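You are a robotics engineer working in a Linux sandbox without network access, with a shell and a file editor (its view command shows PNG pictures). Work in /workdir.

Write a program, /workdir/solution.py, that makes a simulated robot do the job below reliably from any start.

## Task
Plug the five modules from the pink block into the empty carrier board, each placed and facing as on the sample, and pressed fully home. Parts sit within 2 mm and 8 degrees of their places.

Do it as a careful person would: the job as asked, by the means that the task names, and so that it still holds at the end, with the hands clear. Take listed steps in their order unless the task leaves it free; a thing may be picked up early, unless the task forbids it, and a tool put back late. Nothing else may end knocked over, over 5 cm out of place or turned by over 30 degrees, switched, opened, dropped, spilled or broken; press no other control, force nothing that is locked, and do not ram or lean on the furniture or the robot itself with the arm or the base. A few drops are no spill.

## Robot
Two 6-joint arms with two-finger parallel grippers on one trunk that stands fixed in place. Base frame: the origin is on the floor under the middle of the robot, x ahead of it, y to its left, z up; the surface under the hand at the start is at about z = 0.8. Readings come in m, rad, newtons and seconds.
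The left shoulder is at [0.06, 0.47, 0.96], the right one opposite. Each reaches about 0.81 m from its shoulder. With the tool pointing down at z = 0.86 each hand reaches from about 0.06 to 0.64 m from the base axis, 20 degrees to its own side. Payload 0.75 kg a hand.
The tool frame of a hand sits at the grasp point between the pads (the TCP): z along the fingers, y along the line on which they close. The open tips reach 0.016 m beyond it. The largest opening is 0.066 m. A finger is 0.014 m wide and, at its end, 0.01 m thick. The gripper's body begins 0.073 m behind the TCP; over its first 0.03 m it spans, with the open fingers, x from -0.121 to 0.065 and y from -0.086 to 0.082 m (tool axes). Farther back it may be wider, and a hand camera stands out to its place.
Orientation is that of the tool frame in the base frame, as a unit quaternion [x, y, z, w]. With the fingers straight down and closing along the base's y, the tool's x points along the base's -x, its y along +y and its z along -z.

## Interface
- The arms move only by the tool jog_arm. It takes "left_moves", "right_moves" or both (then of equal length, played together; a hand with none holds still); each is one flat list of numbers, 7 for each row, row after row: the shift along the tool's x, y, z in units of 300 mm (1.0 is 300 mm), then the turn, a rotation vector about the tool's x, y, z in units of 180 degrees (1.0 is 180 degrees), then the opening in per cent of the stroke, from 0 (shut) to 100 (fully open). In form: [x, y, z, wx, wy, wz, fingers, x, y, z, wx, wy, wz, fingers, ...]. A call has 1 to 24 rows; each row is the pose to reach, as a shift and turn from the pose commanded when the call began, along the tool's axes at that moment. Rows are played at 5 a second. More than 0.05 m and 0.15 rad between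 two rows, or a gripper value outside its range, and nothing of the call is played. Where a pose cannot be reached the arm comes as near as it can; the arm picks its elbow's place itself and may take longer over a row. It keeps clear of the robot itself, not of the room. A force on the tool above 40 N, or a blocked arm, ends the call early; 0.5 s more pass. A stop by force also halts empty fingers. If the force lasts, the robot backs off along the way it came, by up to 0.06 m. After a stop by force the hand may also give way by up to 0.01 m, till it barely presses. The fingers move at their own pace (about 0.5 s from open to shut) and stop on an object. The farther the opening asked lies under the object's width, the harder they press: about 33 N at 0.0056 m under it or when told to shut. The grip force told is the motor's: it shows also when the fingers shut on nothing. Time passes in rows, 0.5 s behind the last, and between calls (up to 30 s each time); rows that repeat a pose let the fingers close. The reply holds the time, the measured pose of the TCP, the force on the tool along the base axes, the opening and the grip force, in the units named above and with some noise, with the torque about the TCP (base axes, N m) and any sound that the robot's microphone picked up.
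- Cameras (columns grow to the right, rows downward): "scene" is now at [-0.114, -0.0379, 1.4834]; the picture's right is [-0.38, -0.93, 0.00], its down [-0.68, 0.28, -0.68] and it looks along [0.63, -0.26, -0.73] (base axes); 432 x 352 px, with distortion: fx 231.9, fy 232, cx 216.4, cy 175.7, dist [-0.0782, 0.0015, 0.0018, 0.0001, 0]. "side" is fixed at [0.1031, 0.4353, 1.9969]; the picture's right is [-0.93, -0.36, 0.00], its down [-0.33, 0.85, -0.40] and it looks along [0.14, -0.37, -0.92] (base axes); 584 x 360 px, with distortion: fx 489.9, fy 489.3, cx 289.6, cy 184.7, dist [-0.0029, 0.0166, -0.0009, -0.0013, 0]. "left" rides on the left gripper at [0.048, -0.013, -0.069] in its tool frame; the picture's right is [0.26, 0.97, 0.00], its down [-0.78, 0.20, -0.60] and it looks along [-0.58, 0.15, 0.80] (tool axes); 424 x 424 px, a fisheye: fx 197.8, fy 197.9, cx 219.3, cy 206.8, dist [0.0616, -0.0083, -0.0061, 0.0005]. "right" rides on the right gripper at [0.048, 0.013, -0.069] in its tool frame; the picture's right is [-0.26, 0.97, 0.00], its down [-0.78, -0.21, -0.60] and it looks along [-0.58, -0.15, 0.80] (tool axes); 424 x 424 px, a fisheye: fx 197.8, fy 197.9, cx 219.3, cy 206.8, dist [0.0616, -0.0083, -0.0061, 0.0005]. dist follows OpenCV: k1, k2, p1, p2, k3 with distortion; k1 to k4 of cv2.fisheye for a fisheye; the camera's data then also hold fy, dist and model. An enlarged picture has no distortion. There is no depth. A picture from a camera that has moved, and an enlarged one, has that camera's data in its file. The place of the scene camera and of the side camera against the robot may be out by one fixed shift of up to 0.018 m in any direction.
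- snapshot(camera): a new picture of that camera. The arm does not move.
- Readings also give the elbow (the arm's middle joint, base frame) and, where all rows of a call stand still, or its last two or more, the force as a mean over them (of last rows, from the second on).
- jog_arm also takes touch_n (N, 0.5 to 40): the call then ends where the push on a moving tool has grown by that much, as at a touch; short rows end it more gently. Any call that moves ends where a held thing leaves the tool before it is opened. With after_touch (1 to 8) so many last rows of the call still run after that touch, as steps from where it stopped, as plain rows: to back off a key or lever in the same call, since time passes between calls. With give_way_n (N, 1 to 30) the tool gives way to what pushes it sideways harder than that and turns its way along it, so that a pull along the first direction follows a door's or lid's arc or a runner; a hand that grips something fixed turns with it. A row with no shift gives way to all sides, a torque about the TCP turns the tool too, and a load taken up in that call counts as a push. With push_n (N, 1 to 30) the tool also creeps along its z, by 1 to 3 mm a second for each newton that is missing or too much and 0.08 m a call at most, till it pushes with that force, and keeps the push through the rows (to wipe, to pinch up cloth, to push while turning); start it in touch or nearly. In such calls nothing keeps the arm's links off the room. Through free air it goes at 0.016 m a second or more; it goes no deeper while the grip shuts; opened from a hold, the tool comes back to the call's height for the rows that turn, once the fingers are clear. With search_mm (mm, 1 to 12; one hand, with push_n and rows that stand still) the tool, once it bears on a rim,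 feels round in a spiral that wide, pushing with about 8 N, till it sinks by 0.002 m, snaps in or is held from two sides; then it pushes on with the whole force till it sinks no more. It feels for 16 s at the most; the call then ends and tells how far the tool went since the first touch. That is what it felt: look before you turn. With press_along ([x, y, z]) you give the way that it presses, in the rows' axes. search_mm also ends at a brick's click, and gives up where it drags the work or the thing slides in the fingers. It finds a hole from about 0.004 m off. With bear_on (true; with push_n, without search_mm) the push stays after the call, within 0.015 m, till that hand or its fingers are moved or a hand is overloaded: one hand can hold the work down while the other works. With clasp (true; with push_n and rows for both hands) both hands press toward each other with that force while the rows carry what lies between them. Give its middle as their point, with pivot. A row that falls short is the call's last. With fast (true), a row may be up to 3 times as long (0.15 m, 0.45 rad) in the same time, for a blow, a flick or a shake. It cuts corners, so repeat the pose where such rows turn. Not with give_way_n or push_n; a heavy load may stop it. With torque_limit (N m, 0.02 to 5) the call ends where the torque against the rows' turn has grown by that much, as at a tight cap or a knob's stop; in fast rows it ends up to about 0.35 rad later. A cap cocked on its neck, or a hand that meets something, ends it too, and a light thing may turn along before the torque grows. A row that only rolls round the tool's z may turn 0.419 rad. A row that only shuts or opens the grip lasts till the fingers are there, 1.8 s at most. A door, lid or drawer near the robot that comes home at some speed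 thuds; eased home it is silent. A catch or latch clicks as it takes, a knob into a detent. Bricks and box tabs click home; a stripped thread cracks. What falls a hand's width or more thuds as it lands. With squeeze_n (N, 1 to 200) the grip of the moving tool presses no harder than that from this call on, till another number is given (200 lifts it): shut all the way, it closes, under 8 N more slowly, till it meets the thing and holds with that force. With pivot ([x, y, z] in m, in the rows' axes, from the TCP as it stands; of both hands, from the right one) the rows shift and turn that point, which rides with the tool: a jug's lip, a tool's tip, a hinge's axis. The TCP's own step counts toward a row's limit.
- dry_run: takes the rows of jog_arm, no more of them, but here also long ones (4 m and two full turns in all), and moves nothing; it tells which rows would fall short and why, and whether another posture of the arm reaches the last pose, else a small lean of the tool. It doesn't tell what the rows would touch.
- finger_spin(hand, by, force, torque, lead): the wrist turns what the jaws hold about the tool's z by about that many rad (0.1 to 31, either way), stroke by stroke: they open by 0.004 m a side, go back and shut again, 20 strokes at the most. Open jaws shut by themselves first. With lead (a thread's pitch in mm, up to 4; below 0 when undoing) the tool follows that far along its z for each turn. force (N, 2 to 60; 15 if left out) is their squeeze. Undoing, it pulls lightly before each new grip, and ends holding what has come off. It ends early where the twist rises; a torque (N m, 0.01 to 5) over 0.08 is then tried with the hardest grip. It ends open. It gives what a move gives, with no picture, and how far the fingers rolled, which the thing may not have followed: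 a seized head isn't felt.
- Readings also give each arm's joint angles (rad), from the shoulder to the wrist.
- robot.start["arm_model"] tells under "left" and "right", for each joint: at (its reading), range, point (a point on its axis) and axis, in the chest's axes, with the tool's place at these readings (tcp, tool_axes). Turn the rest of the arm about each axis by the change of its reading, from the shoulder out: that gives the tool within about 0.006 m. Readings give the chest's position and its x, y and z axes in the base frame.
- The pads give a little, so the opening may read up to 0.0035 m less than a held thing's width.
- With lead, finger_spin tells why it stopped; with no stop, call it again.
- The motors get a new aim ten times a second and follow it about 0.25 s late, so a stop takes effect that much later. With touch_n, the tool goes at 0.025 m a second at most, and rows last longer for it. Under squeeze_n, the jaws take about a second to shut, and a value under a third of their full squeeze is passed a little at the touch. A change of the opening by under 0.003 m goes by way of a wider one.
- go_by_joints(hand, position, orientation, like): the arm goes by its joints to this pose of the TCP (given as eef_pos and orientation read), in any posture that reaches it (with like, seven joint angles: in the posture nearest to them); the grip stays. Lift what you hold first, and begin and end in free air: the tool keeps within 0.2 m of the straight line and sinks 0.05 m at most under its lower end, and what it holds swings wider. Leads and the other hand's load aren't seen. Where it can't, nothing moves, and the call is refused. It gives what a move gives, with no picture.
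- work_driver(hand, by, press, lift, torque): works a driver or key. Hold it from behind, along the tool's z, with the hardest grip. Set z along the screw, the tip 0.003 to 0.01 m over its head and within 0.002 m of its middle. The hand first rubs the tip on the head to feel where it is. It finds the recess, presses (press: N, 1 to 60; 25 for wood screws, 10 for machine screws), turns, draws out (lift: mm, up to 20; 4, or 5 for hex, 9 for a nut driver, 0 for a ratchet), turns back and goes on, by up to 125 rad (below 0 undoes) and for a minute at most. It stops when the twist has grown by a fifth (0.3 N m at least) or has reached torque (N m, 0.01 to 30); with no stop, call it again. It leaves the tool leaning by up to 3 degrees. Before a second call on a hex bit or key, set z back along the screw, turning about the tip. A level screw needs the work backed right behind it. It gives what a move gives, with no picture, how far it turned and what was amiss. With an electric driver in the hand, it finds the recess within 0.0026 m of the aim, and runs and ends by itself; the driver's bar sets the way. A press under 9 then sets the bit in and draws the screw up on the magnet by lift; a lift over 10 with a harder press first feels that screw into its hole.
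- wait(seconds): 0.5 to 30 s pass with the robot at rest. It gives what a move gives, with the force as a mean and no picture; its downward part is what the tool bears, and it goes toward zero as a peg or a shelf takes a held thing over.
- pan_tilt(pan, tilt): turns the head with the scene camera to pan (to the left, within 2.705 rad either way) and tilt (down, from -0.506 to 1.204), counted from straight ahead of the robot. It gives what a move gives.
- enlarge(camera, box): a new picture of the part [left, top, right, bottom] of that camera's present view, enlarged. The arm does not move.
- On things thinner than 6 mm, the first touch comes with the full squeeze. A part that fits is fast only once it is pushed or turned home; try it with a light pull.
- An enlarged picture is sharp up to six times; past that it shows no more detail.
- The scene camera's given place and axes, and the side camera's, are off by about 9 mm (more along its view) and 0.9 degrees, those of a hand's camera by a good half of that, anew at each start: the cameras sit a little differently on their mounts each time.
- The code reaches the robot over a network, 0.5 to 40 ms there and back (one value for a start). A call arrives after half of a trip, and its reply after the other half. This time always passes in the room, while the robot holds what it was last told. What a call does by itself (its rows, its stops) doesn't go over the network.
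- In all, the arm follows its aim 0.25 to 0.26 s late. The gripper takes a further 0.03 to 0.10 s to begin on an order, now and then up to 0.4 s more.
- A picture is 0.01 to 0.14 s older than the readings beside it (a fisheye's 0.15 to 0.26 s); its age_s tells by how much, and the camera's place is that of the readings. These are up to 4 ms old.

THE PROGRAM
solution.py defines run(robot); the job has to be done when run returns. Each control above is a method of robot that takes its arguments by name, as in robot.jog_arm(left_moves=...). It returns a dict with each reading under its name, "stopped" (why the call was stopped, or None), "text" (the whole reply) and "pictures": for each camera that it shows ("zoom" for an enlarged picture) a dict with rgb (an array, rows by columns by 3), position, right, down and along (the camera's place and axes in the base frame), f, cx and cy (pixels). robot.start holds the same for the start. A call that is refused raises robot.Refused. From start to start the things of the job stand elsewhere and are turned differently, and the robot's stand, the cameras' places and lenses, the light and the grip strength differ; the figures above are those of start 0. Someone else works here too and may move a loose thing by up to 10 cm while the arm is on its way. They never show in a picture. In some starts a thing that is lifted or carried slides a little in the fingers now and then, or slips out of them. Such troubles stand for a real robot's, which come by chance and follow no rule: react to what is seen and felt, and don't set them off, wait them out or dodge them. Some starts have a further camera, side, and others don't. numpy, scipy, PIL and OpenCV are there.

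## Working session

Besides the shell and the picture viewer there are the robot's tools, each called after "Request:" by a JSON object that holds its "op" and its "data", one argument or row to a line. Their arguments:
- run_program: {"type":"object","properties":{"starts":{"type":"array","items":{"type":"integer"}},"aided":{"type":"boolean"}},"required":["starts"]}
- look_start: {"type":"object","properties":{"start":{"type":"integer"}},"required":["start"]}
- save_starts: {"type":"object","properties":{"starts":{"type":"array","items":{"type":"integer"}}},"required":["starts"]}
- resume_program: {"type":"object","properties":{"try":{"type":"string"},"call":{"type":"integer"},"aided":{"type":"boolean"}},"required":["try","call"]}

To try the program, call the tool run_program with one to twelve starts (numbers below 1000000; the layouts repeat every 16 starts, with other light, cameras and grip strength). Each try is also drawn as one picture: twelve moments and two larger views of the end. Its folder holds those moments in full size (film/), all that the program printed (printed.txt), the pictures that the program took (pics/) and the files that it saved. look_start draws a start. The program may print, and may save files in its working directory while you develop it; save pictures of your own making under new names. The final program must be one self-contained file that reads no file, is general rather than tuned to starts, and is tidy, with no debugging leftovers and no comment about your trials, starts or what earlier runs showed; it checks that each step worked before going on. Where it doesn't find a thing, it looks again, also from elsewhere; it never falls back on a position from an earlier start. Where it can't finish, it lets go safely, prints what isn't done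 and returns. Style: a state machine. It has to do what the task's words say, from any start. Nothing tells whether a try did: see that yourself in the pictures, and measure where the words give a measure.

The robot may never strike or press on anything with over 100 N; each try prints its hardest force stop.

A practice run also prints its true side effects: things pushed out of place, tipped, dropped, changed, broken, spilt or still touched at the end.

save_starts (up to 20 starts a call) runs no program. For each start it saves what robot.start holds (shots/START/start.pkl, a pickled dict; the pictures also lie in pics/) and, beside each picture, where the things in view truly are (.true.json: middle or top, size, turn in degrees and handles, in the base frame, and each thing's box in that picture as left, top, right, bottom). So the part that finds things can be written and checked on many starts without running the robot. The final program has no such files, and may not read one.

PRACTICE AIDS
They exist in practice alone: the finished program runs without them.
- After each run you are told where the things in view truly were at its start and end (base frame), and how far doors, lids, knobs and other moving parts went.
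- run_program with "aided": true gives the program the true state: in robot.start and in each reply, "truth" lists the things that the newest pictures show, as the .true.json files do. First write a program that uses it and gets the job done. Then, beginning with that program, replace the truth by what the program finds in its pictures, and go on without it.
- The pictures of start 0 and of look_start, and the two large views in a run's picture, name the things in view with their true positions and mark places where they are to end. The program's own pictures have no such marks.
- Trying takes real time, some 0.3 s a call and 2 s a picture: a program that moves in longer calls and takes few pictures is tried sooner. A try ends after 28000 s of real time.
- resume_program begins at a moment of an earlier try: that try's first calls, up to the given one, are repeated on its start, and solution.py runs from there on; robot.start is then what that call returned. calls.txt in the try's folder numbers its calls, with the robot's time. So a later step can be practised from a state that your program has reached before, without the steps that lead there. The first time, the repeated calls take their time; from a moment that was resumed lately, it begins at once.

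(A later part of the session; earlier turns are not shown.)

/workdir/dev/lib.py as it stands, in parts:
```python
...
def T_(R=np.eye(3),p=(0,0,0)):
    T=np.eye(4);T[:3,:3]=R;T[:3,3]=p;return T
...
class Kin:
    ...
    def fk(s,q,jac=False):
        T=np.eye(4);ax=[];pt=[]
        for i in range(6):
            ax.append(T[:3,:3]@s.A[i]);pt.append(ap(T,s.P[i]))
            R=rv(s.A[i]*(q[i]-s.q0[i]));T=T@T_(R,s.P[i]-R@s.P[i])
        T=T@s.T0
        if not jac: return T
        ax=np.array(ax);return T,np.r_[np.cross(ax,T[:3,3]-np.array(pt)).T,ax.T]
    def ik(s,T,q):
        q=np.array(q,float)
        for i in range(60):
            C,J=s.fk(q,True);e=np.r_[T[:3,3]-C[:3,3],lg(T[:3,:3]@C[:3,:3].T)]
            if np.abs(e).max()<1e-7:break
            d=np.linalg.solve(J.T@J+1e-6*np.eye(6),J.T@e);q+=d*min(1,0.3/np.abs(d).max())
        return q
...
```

View /workdir/start0/pics/000_scene.png

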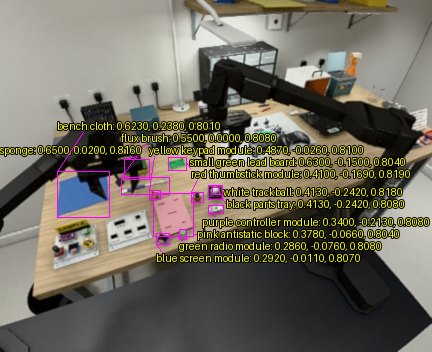

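```bash
cd /workdir; cat dev/fit_all.py; cat dev/ba.py; ls v | head -50; ls shots/0 shots/0/pics
```

```text
from ba import *
from rect2 import rectify,grid
N=['red','blue','yellow','purple','green']
th=dict(H=8.5,H2=10.,ins=1.2,sw=10.3,pw=128.,ph=87.,Pw=137.,Ph=122.6,Pz=-7.7,Py=0.5,Pt=3.,px=0.,py=0.5,Z=13.4,t=1.6,y0=-19.5,y1=28.5,lo=-0.3)
for n,(x,l,a,b) in zip(N,[(-45,20.3,28,30),(0,24.1,32,30),(45,28.4,30,30),(-22,35.2,52,22),(40,16.2,32,18)]):
    th.update({n+'x':x,n+'l':l,n+'a':a,n+'b':b,n+'ox':0.,n+'oy':0.})
th.update(rh=8.,rw=15.,ry=1.,tx=0.,ty=-9.5,tw=10.,td=4.,tz=7.,cr=8.5,cz0=24.5,cz1=26.5,dr=8.,dz0=9.5,dz1=15.,dr1=4.,
  sy=3.5,sw_=29.,sh=19.,sz=3.,ow=14.,oy0=-14.,
  kr=9.,kb=6.,kz=3.5,kc=3.6,kt=8.,
  ux=-22.,uw=8.,ud=8.5,uz=3.2,c1x=4.,c1w=9.,c1d=9.,c1z=1.2,c2x=-10.,c2w=4.,c2d=5.2,bx=19.,bw=4.5,bd=5.5,bz=2.,
  gx=-6.,gw=16.5,gd=15.,gz=3.,PL=10.,pwid=5.5)
def place(t,n): return np.array([t[n+'x'],t['y0'] if n in N[:3] else t['y1']])
def board(t):
    parts=[(box(t['px'],t['py'],-1.6,0,t['pw'],t['ph']),'white',0.01),(box(0,t['Py'],t['Pz']-t['Pt'],t['Pz'],t['Pw'],t['Ph']),'plate',0.3)];lines=[]
    for n in N:
        x,y=place(t,n)
        parts.append((np.vstack([box(x,y,0,t['H'],t[n+'l'],t['sw']),box(x,y,t['H'],t['H2'],t[n+'l']-2*t['ins'],t['sw']-2*t['ins'])[1::2]]),'black',1))
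        c=[(x+i*(t[n+'a']+t['lo'])/2,y+j*(t[n+'b']+t['lo'])/2,0.02) for i,j in((-1,-1),(1,-1),(1,1),(-1,1))]
        lines+=[(c[i],c[(i+1)%4]) for i in range(4)]
    return parts,lines
def module(t,n):
    P=[(box(0,0,-t['t'],0,t[n+'a'],t[n+'b']),n,1)]
    if n=='red':
        P+=[(box(0,t['ry'],0,t['rh'],t['rw'],t['rw']),'metal',0.3),(box(t['tx'],t['ty'],0,t['tz'],t['tw'],t['td']),'teal',1),(disc(0,t['ry'],t['dz0'],t['dz1'],t['dr'],t['dr1']),'black',0.5),(disc(0,t['ry'],t['dz1'],t['cz0'],2.5,n=8),'black',0),(disc(0,t['ry'],t['cz0'],t['cz1'],t['cr']),'black',1)]
    if n=='blue':
        P+=[(box(0,t['sy'],0,t['sz'],t['sw_'],t['sh']),'black',1),(box(0,(t['oy0']-6)/2,0,0.2,t['ow'],-6-t['oy0']),'orange',1)]
    if n=='yellow':
        for (x,y),c in zip([(0,1),(1,0),(0,-1),(-1,0)],['white','blue','black','red']):
            P+=[(box(x*t['kr'],y*t['kr'],0,t['kz'],t['kb'],t['kb']),'black',1),(disc(x*t['kr'],y*t['kr'],t['kz']+0.5,t['kt'],t['kc'],n=16),c,1)]
    if n=='purple':
        P+=[(box(t['ux'],0,0,t['uz'],t['uw'],t['ud']),'metal',0.3),(box(t['c1x'],0,0,t['c1z'],t['c1w'],t['c1d']),'black',1),(box(t['c2x'],0,0,t['c1z'],t['c2w'],t['c2d']),'black',1),(box(t['bx'],0,0,t['bz'],t['bw'],t['bd']),'metal',0.3)]
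    if n=='green':
        P+=[(box(t['gx'],0,0,t['gz'],t['gw'],t['gd']),'metal',0.5)]
    return P
def sample_(t):
    parts,lines=board(t)
    for n in N: parts+=[(V+np.r_[place(t,n)+[t[n+'ox'],t[n+'oy']],t['Z']],c,w) for V,c,w in module(t,n)]
    return parts,lines
def fingers(gap,m=0):
    return [(np.array([(x,s*(gap/2+y),16+m) for x in(-5,5) for y in (-0.25,1.55)]+[(x,s*(gap/2+y),-50) for x in(-30,22) for y in (6.5,30)]),'black',1) for s in(-1,1)]
ERR={'left':[-8.11,-.47,1.72,.58,-.55,.18],'right':[1.94,1.99,8.07,.7,-.78,.52]}
if __name__=='__main__':
    items=[];F=Shape(fingers(66))
    for run in('003_start0','005_start0'):
        L=log(run);prev=None
        for n,k,r,c,tag in L:
            if tag not in('carrier','sample','sm','sock'):continue
            h=k['camera'];v=View(r['pictures']['zoom']);e=ERR[h]
            M=inv(toolpose(L[0][2],h))@View(L[0][2]['pictures'][h]).pose@frame(turn(np.radians(e[3:])),e[:3]);scr=[(F,inv(M),1.0)]
            build=board if tag in('carrier','sock') else sample_
            sh=Shape(*build(th))
            if tag in('carrier','sample'):
                best=None
                for dx in(-14,-7,0,7,14):
                  for dy in(-14,-7,0,7,14):
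                    W=frame(turn([0,0,-np.pi/2]),[372+dx,80+dy+170*(tag=='sample'),812])
                    T,q,I=track(v,sh,inv(v.pose)@W,(20,12,6,3,2),scr)
                    if best is None or q>best[1]:best=(T,q)
                  if best[1]>0.8:break
                prev=best[0];print(run,tag,best[1],(v.pose@prev)[:3,3],np.degrees(turn_of((v.pose@prev)[:3,:3]@W[:3,:3].T)))
            items.append(dict(view=v,build=build,T=prev,free=True,screens=scr))
    fixed=['yellowx','redx','bluex','y0','pw','ph','px','py','PL','pwid']
    th=bundle2(items,th,{k:1.5 for k in th if k not in fixed},iters=(12,10,8,6,4,3,3,2,2),spacing=1.2)
    pickle.dump((th,[(i['T']) for i in items]),open('all.pkl','wb'))
    ims=[draw(i['view'],i['sh'],i['T'],i['I'],1.5) for i in items]
    mosaic('t',[ims[i] for i in (10,11,12,14,16,17,18,19,20)],3);mosaic('t2',[ims[i] for i in (24,30,32,37,39,43,45,47,48)],3)
from vis import *
import pickle
def pics(run,tag=None):
    L=pickle.load(open(f'/workdir/runs/{run}/log.pkl','rb'));out=[]
    for i,(n,k,r,c,t) in enumerate(L):
        if n=='enlarge' and (tag is None or t==tag): p=r['pictures']['zoom'];p['i']=i;out.append(p)
    return out
def verts(build,th):
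    parts,lines=build(th)
    return np.vstack([p[0] for p in parts]+[np.array(l,float) for l in lines])
def bundle(build,th,free,views,poses,iters=(6,4,3,2,2),spacing=1.5,screens=None,sig=2.0):
    th=dict(th);poses=list(poses)
    for reach in iters:
        sh=Shape(*build(th),spacing=spacing); V=verts(build,th)
        dV=[(verts(build,{**th,k:th[k]+1e-3})-V)/1e-3 for k in free]
        n=len(free);H=np.eye(n)/sig**2;g=np.zeros(n);res=[];qs=[];infos=[]
        for vi,v in enumerate(views):
            poses[vi],q,I=track(v,sh,poses[vi],(reach,reach),screens[vi] if screens else ());T=poses[vi];qs.append(q);infos.append(I)
            if I is None: continue
            idx=I['idx']
            _,uv,nor,off,st=find_edges(v,sh,T,reach,screens[vi] if screens else ());idx=_
            w=st/(1+(off/(reach/2.5))**2)**2;k=w.argmax(1);r=np.arange(len(k));m=off[r,k];w=w[r,k]*sh.weight[idx]
            J=jacobian(v,T,sh.points[idx],nor);s=sh.s[idx]
            K=np.stack([((d[sh.i[idx]]*(1-s)+d[sh.j[idx]]*s)@T[:3,:3].T*J[:,:3]).sum(1) for d in dV],1)
            A=np.linalg.inv(J.T@(J*w[:,None])+1e-6*np.eye(6));B=K.T@(J*w[:,None])
            H+=K.T@(K*w[:,None])-B@A@B.T;g+=K.T@(w*m)-B@A@(J.T@(w*m));res+=list(m[w>0.3])
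        d=np.linalg.solve(H,g)
        for k,x in zip(free,d): th[k]+=x
        print('reach',reach,'rms %.3f'%np.std(res),'n',len(res),'q',np.round(qs,2))
    sd=np.sqrt(np.diag(np.linalg.inv(H)))*np.std(res)
    print({k:(round(float(th[k]),2),round(float(s),2)) for k,s in zip(free,sd)})
    return th,poses,sh,infos
def coarse(v,sh,T,span=40,step=3):
    """slide the projected outline over the picture"""
    idx,uv,nor,inner,outer=outline(v,sh,T)
    g=cv2.GaussianBlur(v.rgb.mean(-1),(0,0),2);gx,gy=cv2.Sobel(g,-1,1,0),cv2.Sobel(g,-1,0,1)
    m=(sh.owner[idx]>=0)&(inner.sum(1)<100);uv=uv[m];nor=nor[m]
    D=np.array([(i,j) for i in range(-span,span+1,step) for j in range(-span,span+1,step)],float)
    U=D[:,None]+uv[None];s=np.clip(sample(gx,U)*nor[:,0]+sample(gy,U)*nor[:,1],-100,100).sum(1)
    d=D[s.argmax()];z=T[2,3]
    return frame(T[:3,:3],T[:3,3]+np.r_[d*z/v.f[0],0])

def bundle2(items,th,sig,iters=(6,4,3,2,2),spacing=1.5):
    """items: list of dict(view,build,T,free(bool)); sig: prior sd of the free parameters"""
    th=dict(th);th0=dict(th);free=list(sig);S=np.array([sig[k] for k in free])
    for reach in iters:
        H=np.diag(1/S**2);g=-np.array([th[k]-th0[k] for k in free])/S**2;res=[];cache={}
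        for it in items:
            v,build=it['view'],it['build']
            if build not in cache:
                V=verts(build,th);cache[build]=(Shape(*build(th),spacing=spacing),[(verts(build,{**th,k:th[k]+1e-4})-V)/1e-4 for k in free])
            sh,dV=cache[build];scr=it.get('screens',())
            if it['free']: it['T'],it['q'],it['I']=track(v,sh,it['T'],(reach,reach),scr)
            T=it['T'];it['sh']=sh
            idx,uv,nor,off,st=find_edges(v,sh,T,reach,scr)
            if len(idx)<8: continue
            w=st/(1+(off/(reach/2.5))**2)**2;k=w.argmax(1);r=np.arange(len(k));m=off[r,k];w=w[r,k]*sh.weight[idx]
            it['I']=dict(uv=uv,good=(abs(m)<1)&(w>0));it['q']=it['I']['good'].mean()
            J=jacobian(v,T,sh.points[idx],nor);s=sh.s[idx]
            K=np.stack([((d[sh.i[idx]]*(1-s)+d[sh.j[idx]]*s)@T[:3,:3].T*J[:,:3]).sum(1) for d in dV],1)
            H+=K.T@(K*w[:,None]);g+=K.T@(w*m);res+=list(m[w>0.3])
            if it['free']:
                A=np.linalg.inv(J.T@(J*w[:,None])+1e-6*np.eye(6));B=K.T@(J*w[:,None]);H-=B@A@B.T;g-=B@A@(J.T@(w*m))
        d=np.linalg.solve(H,g)
        for k,x in zip(free,d): th[k]+=x
        print('reach',reach,'rms %.3f'%np.std(res),'n',len(res),'q',np.round([i.get('q',0) for i in items],2))
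    sd=np.sqrt(np.diag(np.linalg.inv(H)))
    print({k:(round(float(th[k]),2),round(float(s),2)) for k,s in zip(free,sd)})
    return th
def log(run): return pickle.load(open(f'/workdir/runs/{run}/log.pkl','rb'))
def toolpose(r,h): return frame(Rotation.from_quat(r[h+'_orientation']).as_matrix(),1000*np.array(r[h+'_eef_pos']))
left_all0.png
left_all1.png
s0_left.png
s0_right.png
s0_scene.png
s0_side.png
scene_all.png
t.png
t2.png
t3.png
shots/0:
pics
start.pkl

shots/0/pics:
000_left.json
000_left.png
000_left.true.json
000_right.json
000_right.png
000_right.true.json
000_scene.json
000_scene.png
000_scene.true.json
000_side.json
000_side.png
000_side.true.json
```

```bash
cd /workdir; python3 - <<'E'
import json,glob,pickle,numpy as np
for s in range(16):
    st=pickle.load(open(f'shots/{s}/start.pkl','rb'))
    seen={}
    for f in glob.glob(f'shots/{s}/pics/*.true.json'):
        d=json.load(open(f))
        if s==0 and 'scene' in f: print(json.dumps(d)[:900])
        things=d if isinstance(d,list) else d.get('things',d)
        for t in things: seen[t['name']]=t
    print(s,list(st['pictures']),np.round(st['left_eef_pos'],2),np.round(st['right_eef_pos'],2))
    for n,t in seen.items():
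        if 'module' in n or 'pink' in n or 'tray' in n or 'brush' in n: print('    ',n[:14].ljust(14),{k:v for k,v in t.items() if k not in('name','box','size','handles')})
    if s>1:break
E
```

```text
{"time_s": 0.0, "things": [{"name": "purple controller module", "centre": [0.34, -0.213, 0.808], "size": [0.052, 0.022, 0.015], "yaw": -92.0, "tilt": 0, "foot_top_z": [0.8, 0.815], "box": [208, 205, 223, 213]}, {"name": "green radio module", "centre": [0.286, -0.076, 0.808], "size": [0.032, 0.018, 0.015], "yaw": 161.0, "tilt": 0, "foot_top_z": [0.8, 0.815], "box": [179, 229, 186, 239]}, {"name": "red thumbstick module", "centre": [0.41, -0.169, 0.819], "size": [0.028, 0.03, 0.038], "yaw": 124.0, "tilt": 0, "foot_top_z": [0.8, 0.838], "box": [191, 192, 203, 202]}, {"name": "blue screen module", "centre": [0.292, -0.011, 0.807], "size": [0.032, 0.03, 0.015], "yaw": -132.0, "tilt": 0, "foot_top_z": [0.8, 0.815], "box": [156, 233, 169, 244]}, {"name": "yellow keypad module", "centre": [0.487, -0.026, 0.81], "size": [0.03, 0.03, 0.02], "yaw": -149.0, "tilt": 0, "foot_top_z": [0.8, 0.82], "box
0 ['scene', 'right', 'left', 'side'] [0.35 0.06 1.01] [ 0.29 -0.2   1.11]
     purple control {'centre': [0.34, -0.213, 0.808], 'yaw': -92.0, 'tilt': 0, 'foot_top_z': [0.8, 0.815]}
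     green radio mo {'centre': [0.286, -0.076, 0.808], 'yaw': 161.0, 'tilt': 0, 'foot_top_z': [0.8, 0.815]}
     red thumbstick {'centre': [0.41, -0.169, 0.819], 'yaw': 124.0, 'tilt': 0, 'foot_top_z': [0.8, 0.838]}
     blue screen mo {'centre': [0.292, -0.011, 0.807], 'yaw': -132.0, 'tilt': 0, 'foot_top_z': [0.8, 0.815]}
     yellow keypad  {'centre': [0.487, -0.026, 0.81], 'yaw': -149.0, 'tilt': 0, 'foot_top_z': [0.8, 0.82]}
     pink antistati {'centre': [0.378, -0.066, 0.804], 'yaw': -90.0, 'tilt': 0, 'foot_top_z': [0.8, 0.809]}
     flux brush     {'centre': [0.55, 0.0, 0.808], 'yaw': -90.0, 'tilt': 0, 'foot_top_z': [0.8, 0.817]}
     black parts tr {'centre': [0.413, -0.242, 0.808], 'yaw': -110.0, 'tilt': 0, 'foot_top_z': [0.8, 0.816]}
1 ['scene', 'right', 'left', 'side'] [0.3  0.19 1.14] [ 0.35 -0.03  1.01]
     purple control {'centre': [0.457, 0.095, 0.808], 'yaw': -111.0, 'tilt': 0, 'foot_top_z': [0.8, 0.815]}
     green radio mo {'centre': [0.233, -0.005, 0.808], 'yaw': -76.0, 'tilt': 0, 'foot_top_z': [0.8, 0.815]}
     red thumbstick {'centre': [0.243, -0.087, 0.819], 'yaw': 114.0, 'tilt': 0, 'foot_top_z': [0.8, 0.838]}
     blue screen mo {'centre': [0.243, 0.091, 0.807], 'yaw': -107.0, 'tilt': 0, 'foot_top_z': [0.8, 0.815]}
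     yellow keypad  {'centre': [0.355, 0.107, 0.809], 'yaw': 131.0, 'tilt': 38, 'foot_top_z': [0.792, 0.826]}
     pink antistati {'centre': [0.328, 0.034, 0.804], 'yaw': -90.0, 'tilt': 0, 'foot_top_z': [0.8, 0.809]}
     black parts tr {'centre': [0.35, -0.136, 0.808], 'yaw': -68.0, 'tilt': 0, 'foot_top_z': [0.8, 0.816]}
     flux brush     {'centre': [0.5, 0.1, 0.808], 'yaw': -90.0, 'tilt': 0, 'foot_top_z': [0.8, 0.817]}
2 ['scene', 'right', 'left', 'side'] [0.33 0.14 1.06] [ 0.37 -0.2   1.02]
     purple control {'centre': [0.502, -0.06, 0.808], 'yaw': 23.0, 'tilt': 0, 'foot_top_z': [0.8, 0.815]}
     green radio mo {'centre': [0.284, 0.072, 0.808], 'yaw': -50.0, 'tilt': 0, 'foot_top_z': [0.8, 0.815]}
     red thumbstick {'centre': [0.37, -0.151, 0.819], 'yaw': -140.0, 'tilt': 0, 'foot_top_z': [0.8, 0.838]}
     blue screen mo {'centre': [0.431, 0.093, 0.811], 'yaw': -154.0, 'tilt': 0, 'foot_top_z': [0.804, 0.819]}
     yellow keypad  {'centre': [0.307, -0.144, 0.81], 'yaw': -42.0, 'tilt': 0, 'foot_top_z': [0.8, 0.82]}
     black parts tr {'centre': [0.505, -0.125, 0.808], 'yaw': -89.0, 'tilt': 0, 'foot_top_z': [0.8, 0.816]}
     pink antistati {'centre': [0.378, -0.016, 0.804], 'yaw': -90.0, 'tilt': 0, 'foot_top_z': [0.8, 0.809]}
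     flux brush     {'centre': [0.55, 0.05, 0.808], 'yaw': -90.0, 'tilt': 0, 'foot_top_z': [0.8, 0.817]}
```

View /workdir/v/t2.png

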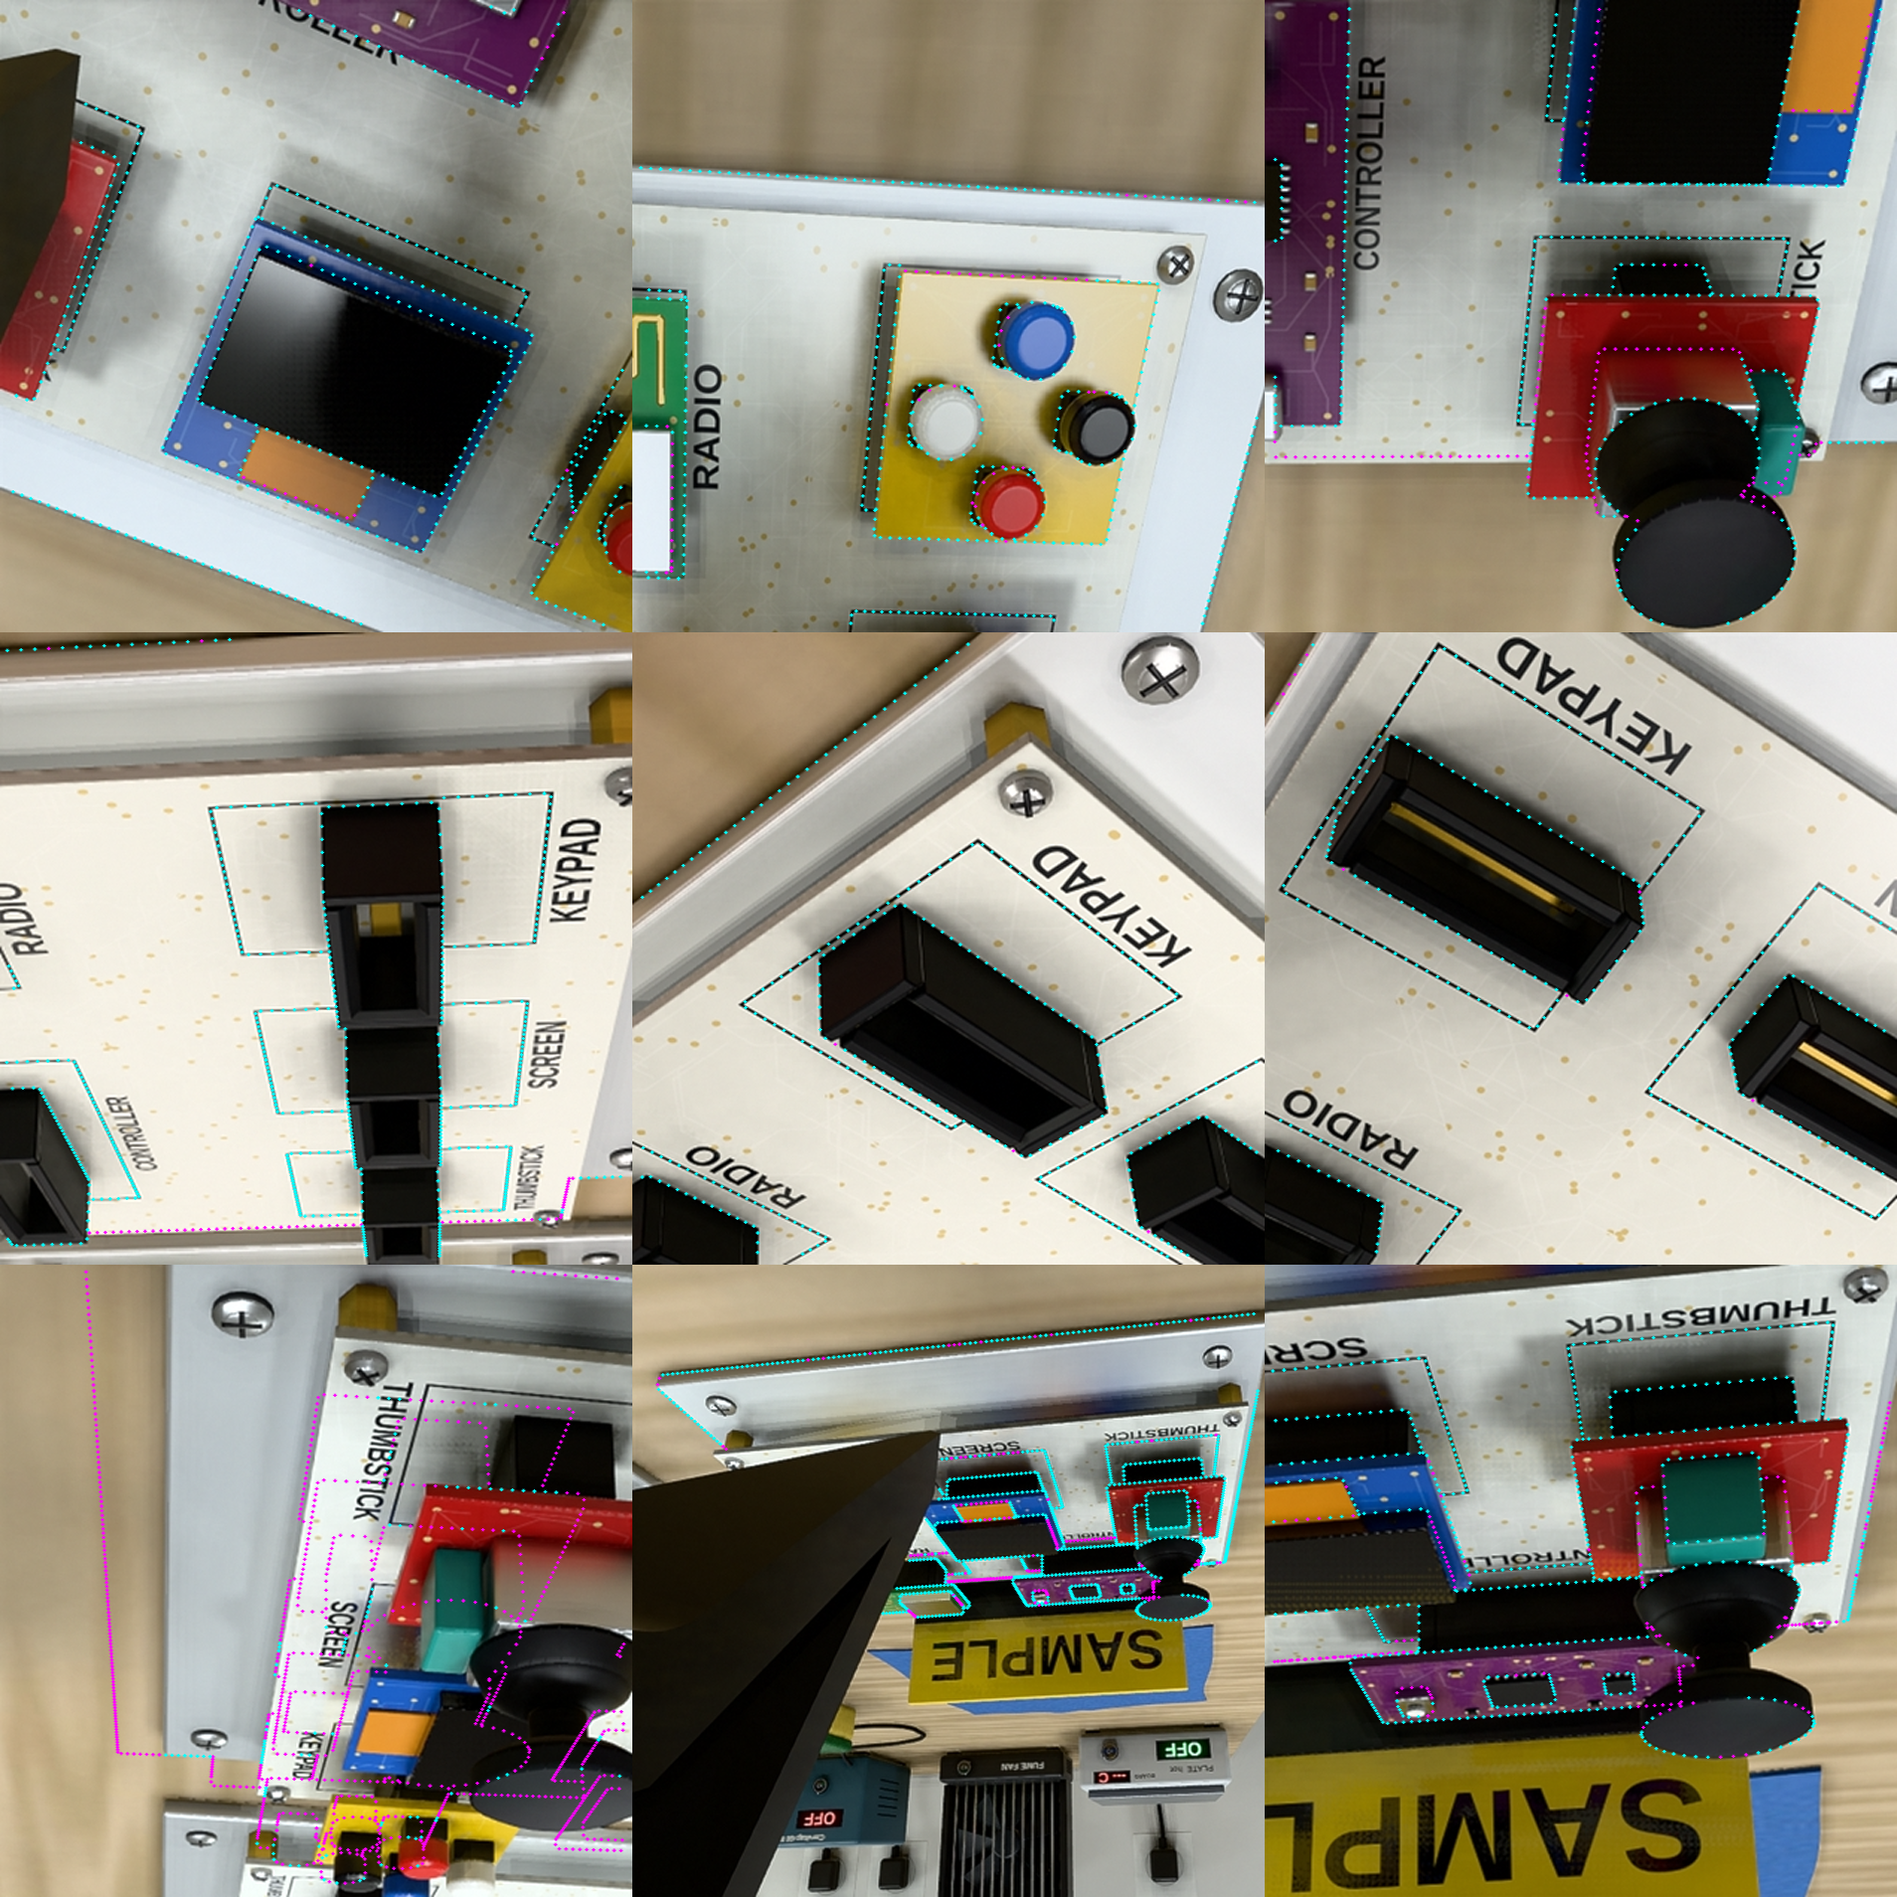

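View /workdir/v/left_all0.png

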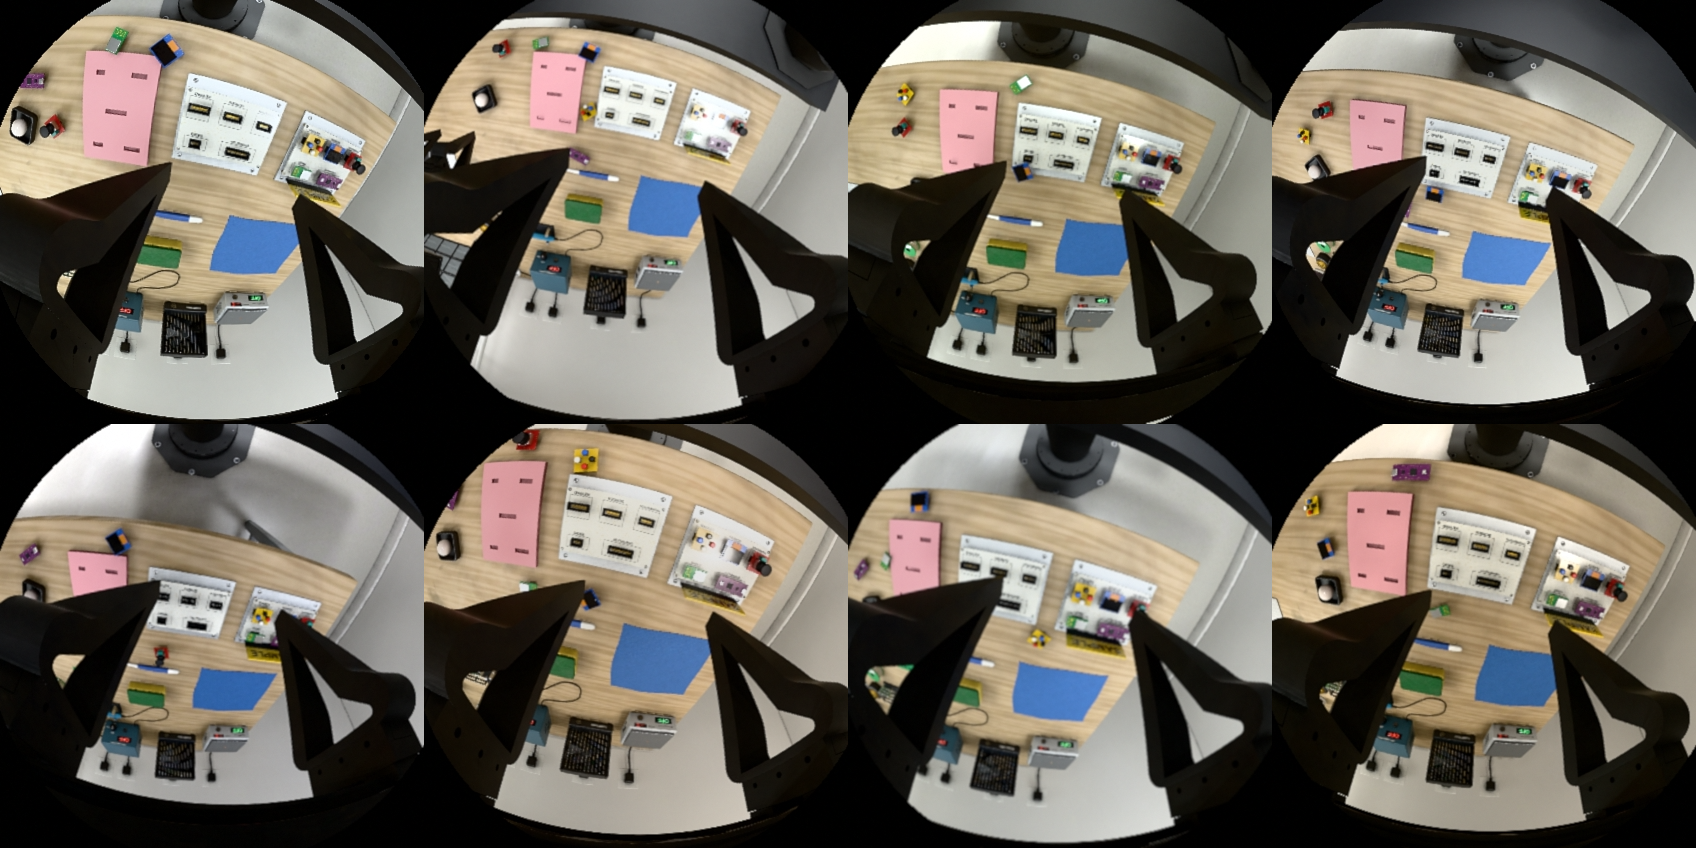

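View /workdir/v/scene_all.png

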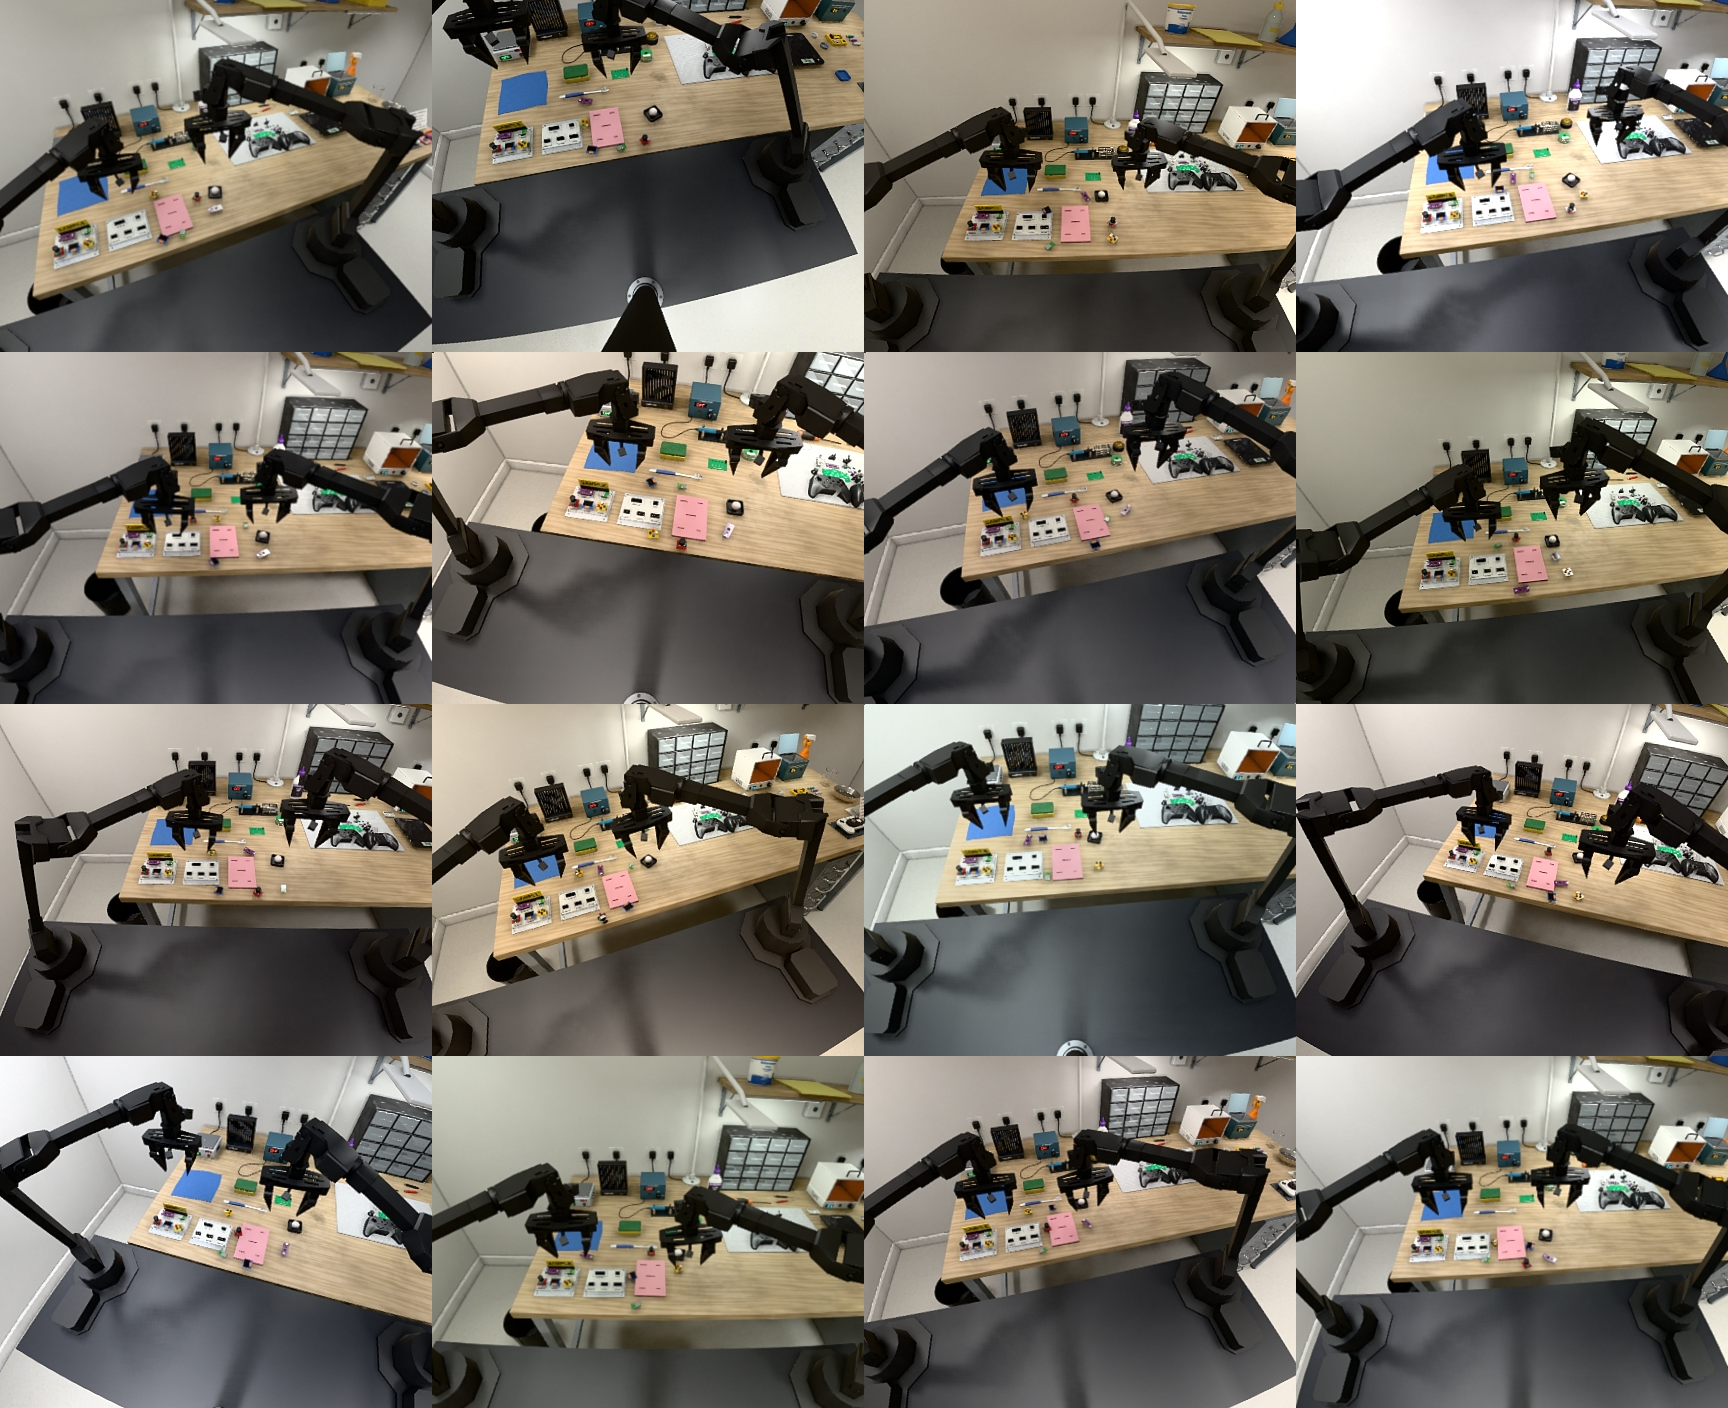

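```bash
cd /workdir/dev; cat > t1.py <<'E'
from lib import *
for run in ('005_start0','004_start0'):
    L=pickle.load(open(f'/workdir/runs/{run}/log.pkl','rb'))
    st=L[0][2];kin={h:Kin(st['arm_model'][h]) for h in('left','right')}
    pose=lambda r,h:T_(Rot.from_quat(r[h+'_orientation']).as_matrix(),r[h+'_eef_pos'])
    for h in('left','right'):
        print(run,h);qp=np.array(st[h+'_joint angles'])[Kin.J]
        for n,k,r,c,tag in L[1:]:
            if n!='jog_arm' or h+'_moves' not in k: continue
            q=np.array(r[h+'_joint angles'])[Kin.J];T=pose(r,h)
            q1=kin[h].ik(T,q);qc=kin[h].ik(c[h],q)
            print(len(k[h+'_moves'])//7,'q',q.round(2),'dq',(q-qp).round(2),'lag',((qc-q1)*1000).round(0),'fkerr',((kin[h].fk(q)[:3,3]-T[:3,3])*1000).round(1))
            qp=q
print(st['arm_model']['left'])
print(L[1][2]['text'])
E
python3 t1.py
```

```text
005_start0 left
5 q [1.02 0.42 1.45 0.   1.29 1.02] dq [ 0.06 -0.13  0.52  0.   -0.39  0.06] lag [  1. -29.  13.  -0. -10.  -1.] fkerr [-0.5  0.2 -0.5]
17 q [ 1.02  0.41  1.46 -0.    1.28 -0.55] dq [ 0.   -0.01  0.01 -0.   -0.01 -1.56] lag [  1. -19.  -1.  -0.   2.  -5.] fkerr [ 0.   0.2 -0.4]
4 q [ 1.02  0.41  1.46 -0.    1.28 -0.55] dq [ 0.    0.    0.    0.    0.   -0.01] lag [ -0. -18.  -2.   2.   3.   0.] fkerr [ 0.   0.2 -0.8]
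17 q [ 1.02  0.41  1.46 -0.    1.28  1.01] dq [-0.   -0.    0.    0.    0.    1.56] lag [  0. -17.  -1.   2.   0.   8.] fkerr [0.5 0.  0.4]
10 q [ 1.02  0.41  1.46 -0.    1.28  0.24] dq [ 0.    0.    0.    0.    0.   -0.77] lag [  1. -16.  -2.   1.   2.  -5.] fkerr [ 0.2  0.3 -0.2]
11 q [ 0.46 -0.26  2.06  0.01  1.35  0.45] dq [-0.56 -0.68  0.6   0.02  0.06  0.21] lag [  4. -10.   2. -12.   8.  11.] fkerr [-0.1 -0.3  0.1]
20 q [ 0.01 -0.01  2.39  0.73  0.8  -2.18] dq [-0.44  0.26  0.32  0.72 -0.54 -2.63] lag [  7.   7.  10. -18. -18.  20.] fkerr [-0.1 -0.  -0.5]
16 q [ 0.92 -0.21  2.6  -0.79  0.51  1.23] dq [ 0.91 -0.2   0.21 -1.52 -0.29  3.42] lag [ 1. 17. 10. -9. -3.  6.] fkerr [-0.1  0.2  0.1]
005_start0 right
20 q [ 0.45 -0.15  2.31  1.19  0.89 -2.14] dq [-0.41 -0.17  0.93  1.19 -0.86 -3.  ] lag [ -5.  14.  -0. -12.   6.   4.] fkerr [-0.3 -0.1 -0.1]
12 q [ 0.88  0.52  1.6   0.43  0.71 -1.24] dq [ 0.42  0.68 -0.7  -0.76 -0.19  0.9 ] lag [ 2.  9. -1. -2. -0. -1.] fkerr [ 0.4 -0.7 -0.3]
12 q [ 1.08  0.62  1.37 -0.06  0.92 -0.02] dq [ 0.2   0.09 -0.23 -0.5   0.22  1.22] lag [ 1.  7. 12.  5. -9. -1.] fkerr [0.2 0.  0.3]
12 q [ 1.15  0.79  1.02 -0.14  1.25  0.84] dq [ 0.07  0.18 -0.35 -0.07  0.33  0.86] lag [ 1.  6.  5.  2. -0.  5.] fkerr [-0.3  0.   0.1]
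15 q [ 1.08  1.17  0.27 -0.    1.88  0.22] dq [-0.07  0.37 -0.76  0.13  0.63 -0.62] lag [ -28.   33.   20.    2.  157. -481.] fkerr [ 0.  -0.2 -0.4]
15 q [ 1.37 -0.68  2.57 -0.24  1.12  1.9 ] dq [ 0.3  -1.84  2.31 -0.24 -0.76  1.68] lag [ -955.   489.  -594.   241.   230. -1486.] fkerr [-0.1 -0.2 -0.2]
004_start0 left
15 q [0.86 1.03 0.36 0.01 2.06 0.25] dq [-0.1   0.48 -0.57  0.01  0.38 -0.71] lag [ -18.  161.   15. -135.  115. -489.] fkerr [-0.3  0.1 -0.5]
9 q [0.73 0.6  1.13 0.09 1.7  0.27] dq [-0.13 -0.43  0.77  0.08 -0.37  0.02] lag [ -36.  562. -689. -223.  498. -488.] fkerr [-0.  -0.3  0.3]
11 q [ 1.13  0.82  0.81 -0.11  1.9   0.19] dq [ 0.4   0.22 -0.32 -0.2   0.2  -0.08] lag [ -67.   -6.  315. -103.  -56. -517.] fkerr [ 0.   0.3 -0. ]
14 q [ 1.19 -0.11  1.84 -0.26  1.16  1.68] dq [ 0.06 -0.93  1.03 -0.15 -0.73  1.48] lag [-402.  204. -187.  260.  233. -893.] fkerr [-0.2  0.  -0.2]
6 q [ 1.06  0.27  1.35 -0.21  1.22  1.  ] dq [-0.13  0.38 -0.49  0.05  0.05 -0.68] lag [-180.  253. -172.  213.  219. -639.] fkerr [ 0.4  0.3 -0.2]
4 q [ 1.06  0.27  1.35 -0.21  1.22  1.  ] dq [ 0.  0. -0.  0.  0.  0.] lag [-179.  253. -172.  212.  221. -638.] fkerr [0.2 0.5 0.2]
4 q [ 1.06  0.28  1.35 -0.21  1.22  0.99] dq [-0.    0.   -0.    0.    0.01 -0.  ] lag [-178.  250. -168.  209.  215. -638.] fkerr [ 0.1  0.3 -0.7]
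4 q [ 1.06  0.28  1.35 -0.21  1.22  0.99] dq [ 0.  0. -0.  0. -0.  0.] lag [-178.  249. -167.  209.  215. -638.] fkerr [ 0.1  0.1 -0.3]
4 q [ 1.06  0.28  1.35 -0.21  1.22  0.99] dq [0. 0. 0. 0. 0. 0.] lag [-178.  249. -167.  209.  216. -638.] fkerr [ 0.   0.1 -0.1]
004_start0 right
7 q [ 0.56 -0.43  1.93  0.    1.65  0.56] dq [-0.3  -0.45  0.55  0.01 -0.11 -0.3 ] lag [  4. -12.   2.  -4.   0.   2.] fkerr [-0.1  0.1 -0.4]
15 q [ 0.72  0.48  1.74 -0.08  1.58 -0.12] dq [ 0.16  0.91 -0.2  -0.09 -0.07 -0.68] lag [ 3. -6. 15. -7. -7.  4.] fkerr [0.5 0.1 0.3]
9 q [ 0.7   0.48  1.72 -0.35  1.52 -0.49] dq [-0.02 -0.   -0.02 -0.27 -0.06 -0.37] lag [ -0.   1.   4. -10.  -2.   6.] fkerr [0.5 0.4 0.6]
11 q [0.87 0.55 1.6  0.1  1.64 0.14] dq [ 0.17  0.08 -0.12  0.46  0.12  0.63] lag [ 3. -4. 12.  2. -6.  0.] fkerr [-0.  -0.4  0.2]
10 q [ 1.08  0.74  1.26 -0.09  1.8  -0.13] dq [ 0.21  0.18 -0.34 -0.19  0.16 -0.27] lag [  4.  -5.  16.  -2. -10.  -0.] fkerr [ 0.2 -0.7 -0.7]
12 q [ 0.18 -0.11  2.1   0.    1.18 -0.17] dq [-0.9  -0.84  0.84  0.09 -0.62 -0.04] lag [ -6. -31.   5.  -4.  -4.  -8.] fkerr [-0.1 -0.  -0.1]
4 q [ 0.18 -0.11  2.1   0.    1.18 -0.17] dq [-0. -0.  0.  0. -0. -0.] lag [ -3. -27.   1.  -4.  -2.  -7.] fkerr [-0.1  0.3 -0.1]
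4 q [ 0.18 -0.11  2.1   0.    1.18 -0.17] dq [ 0. -0.  0.  0.  0.  0.] lag [ -4. -26.  -1.  -4.   1.  -7.] fkerr [0.1 0.2 0.3]
4 q [ 0.18 -0.11  2.11  0.    1.18 -0.17] dq [ 0.  0.  0.  0. -0.  0.] lag [ -4. -25.  -1.  -4.   1.  -7.] fkerr [-0.2  0.2 -0.2]
4 q [ 0.17 -0.11  2.11  0.01  1.18 -0.18] dq [-0.  0.  0.  0.  0. -0.] lag [ -2. -25.  -1.  -7.  -0.  -5.] fkerr [-0.4  0.  -0.4]
{'at': [0.95731, 0.54681, 0.0, 0.92921, 0.00017, 1.68145, 0.95592], 'range': [[-3.05433, 3.05433], [-1.81514, 1.22173], [0.0, 0.0], [0.03491, 3.10669], [-3.05433, 3.05433], [-1.8326, 2.19911], [-3.05433, 3.05433]], 'point': [[0.06, 0.47, -0.0481], [0.06, 0.47, 0.0], [0.06, 0.47, 0.0], [0.1791, 0.3008, 0.2253], [0.2937, 0.138, 0.2442], [0.351, 0.0566, 0.2537], [0.35, 0.058, 0.1489]], 'axis': [[0.0, 0.0, -1.0], [0.8177, 0.5756, 0.0], [0.0, 0.0, 0.0], [0.8177, 0.5756, 0.0], [-0.5731, 0.814, -0.0946], [0.8177, 0.5756, -0.0001], [0.0092, -0.0129, 0.9999]], 'slides': [False, False, False, False, False, False, False], 'tcp': [0.3492, 0.0592, 0.0539], 'tool_axes': [[-1.0, 0.0006, 0.0085], [0.0007, 0.9999, 0.0129], [-0.0084, 0.0129, -0.9999]]}
t: 2.0
left_eef_pos: [0.3493, 0.0594, 1.0139]
left_orientation: [0.0, 1.0, 0.007, -0.003]
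left_force: [3.6, -3.8, 1.9]
left_ft_torque: [0.09, 0.14, -0.02]
left_finger_gap: 0.0661
left_grasp_force: 0.0
left_joint angles: [0.958, 0.546, 0.0, 0.929, -0.002, 1.682, 0.956]
left_elbow: [0.179, 0.3003, 1.1862]
right_eef_pos: [0.2516, -0.3492, 1.078]
right_orientation: [0.001, 1.0, -0.001, -0.005]
right_force: [8.6, 7.2, 7.1]
right_ft_torque: [-0.24, 0.24, -0.03]
right_finger_gap: 0.0661
right_grasp_force: 0.2
right_joint angles: [0.559, -0.429, 0.0, 1.934, 0.005, 1.648, 0.56]
right_elbow: [-0.0015, -0.5107, 1.2606]
right joints allow a turn about the tool's z of: [2.443, -3.491]
chest position: [-0.0, 0.0001, 0.96]
chest axes: [[1.0, 0.0, 0.0], [0.0, 1.0, 0.0], [0.0, 0.0, 1.0]]
head pan, tilt: [-0.387, 0.824]
```

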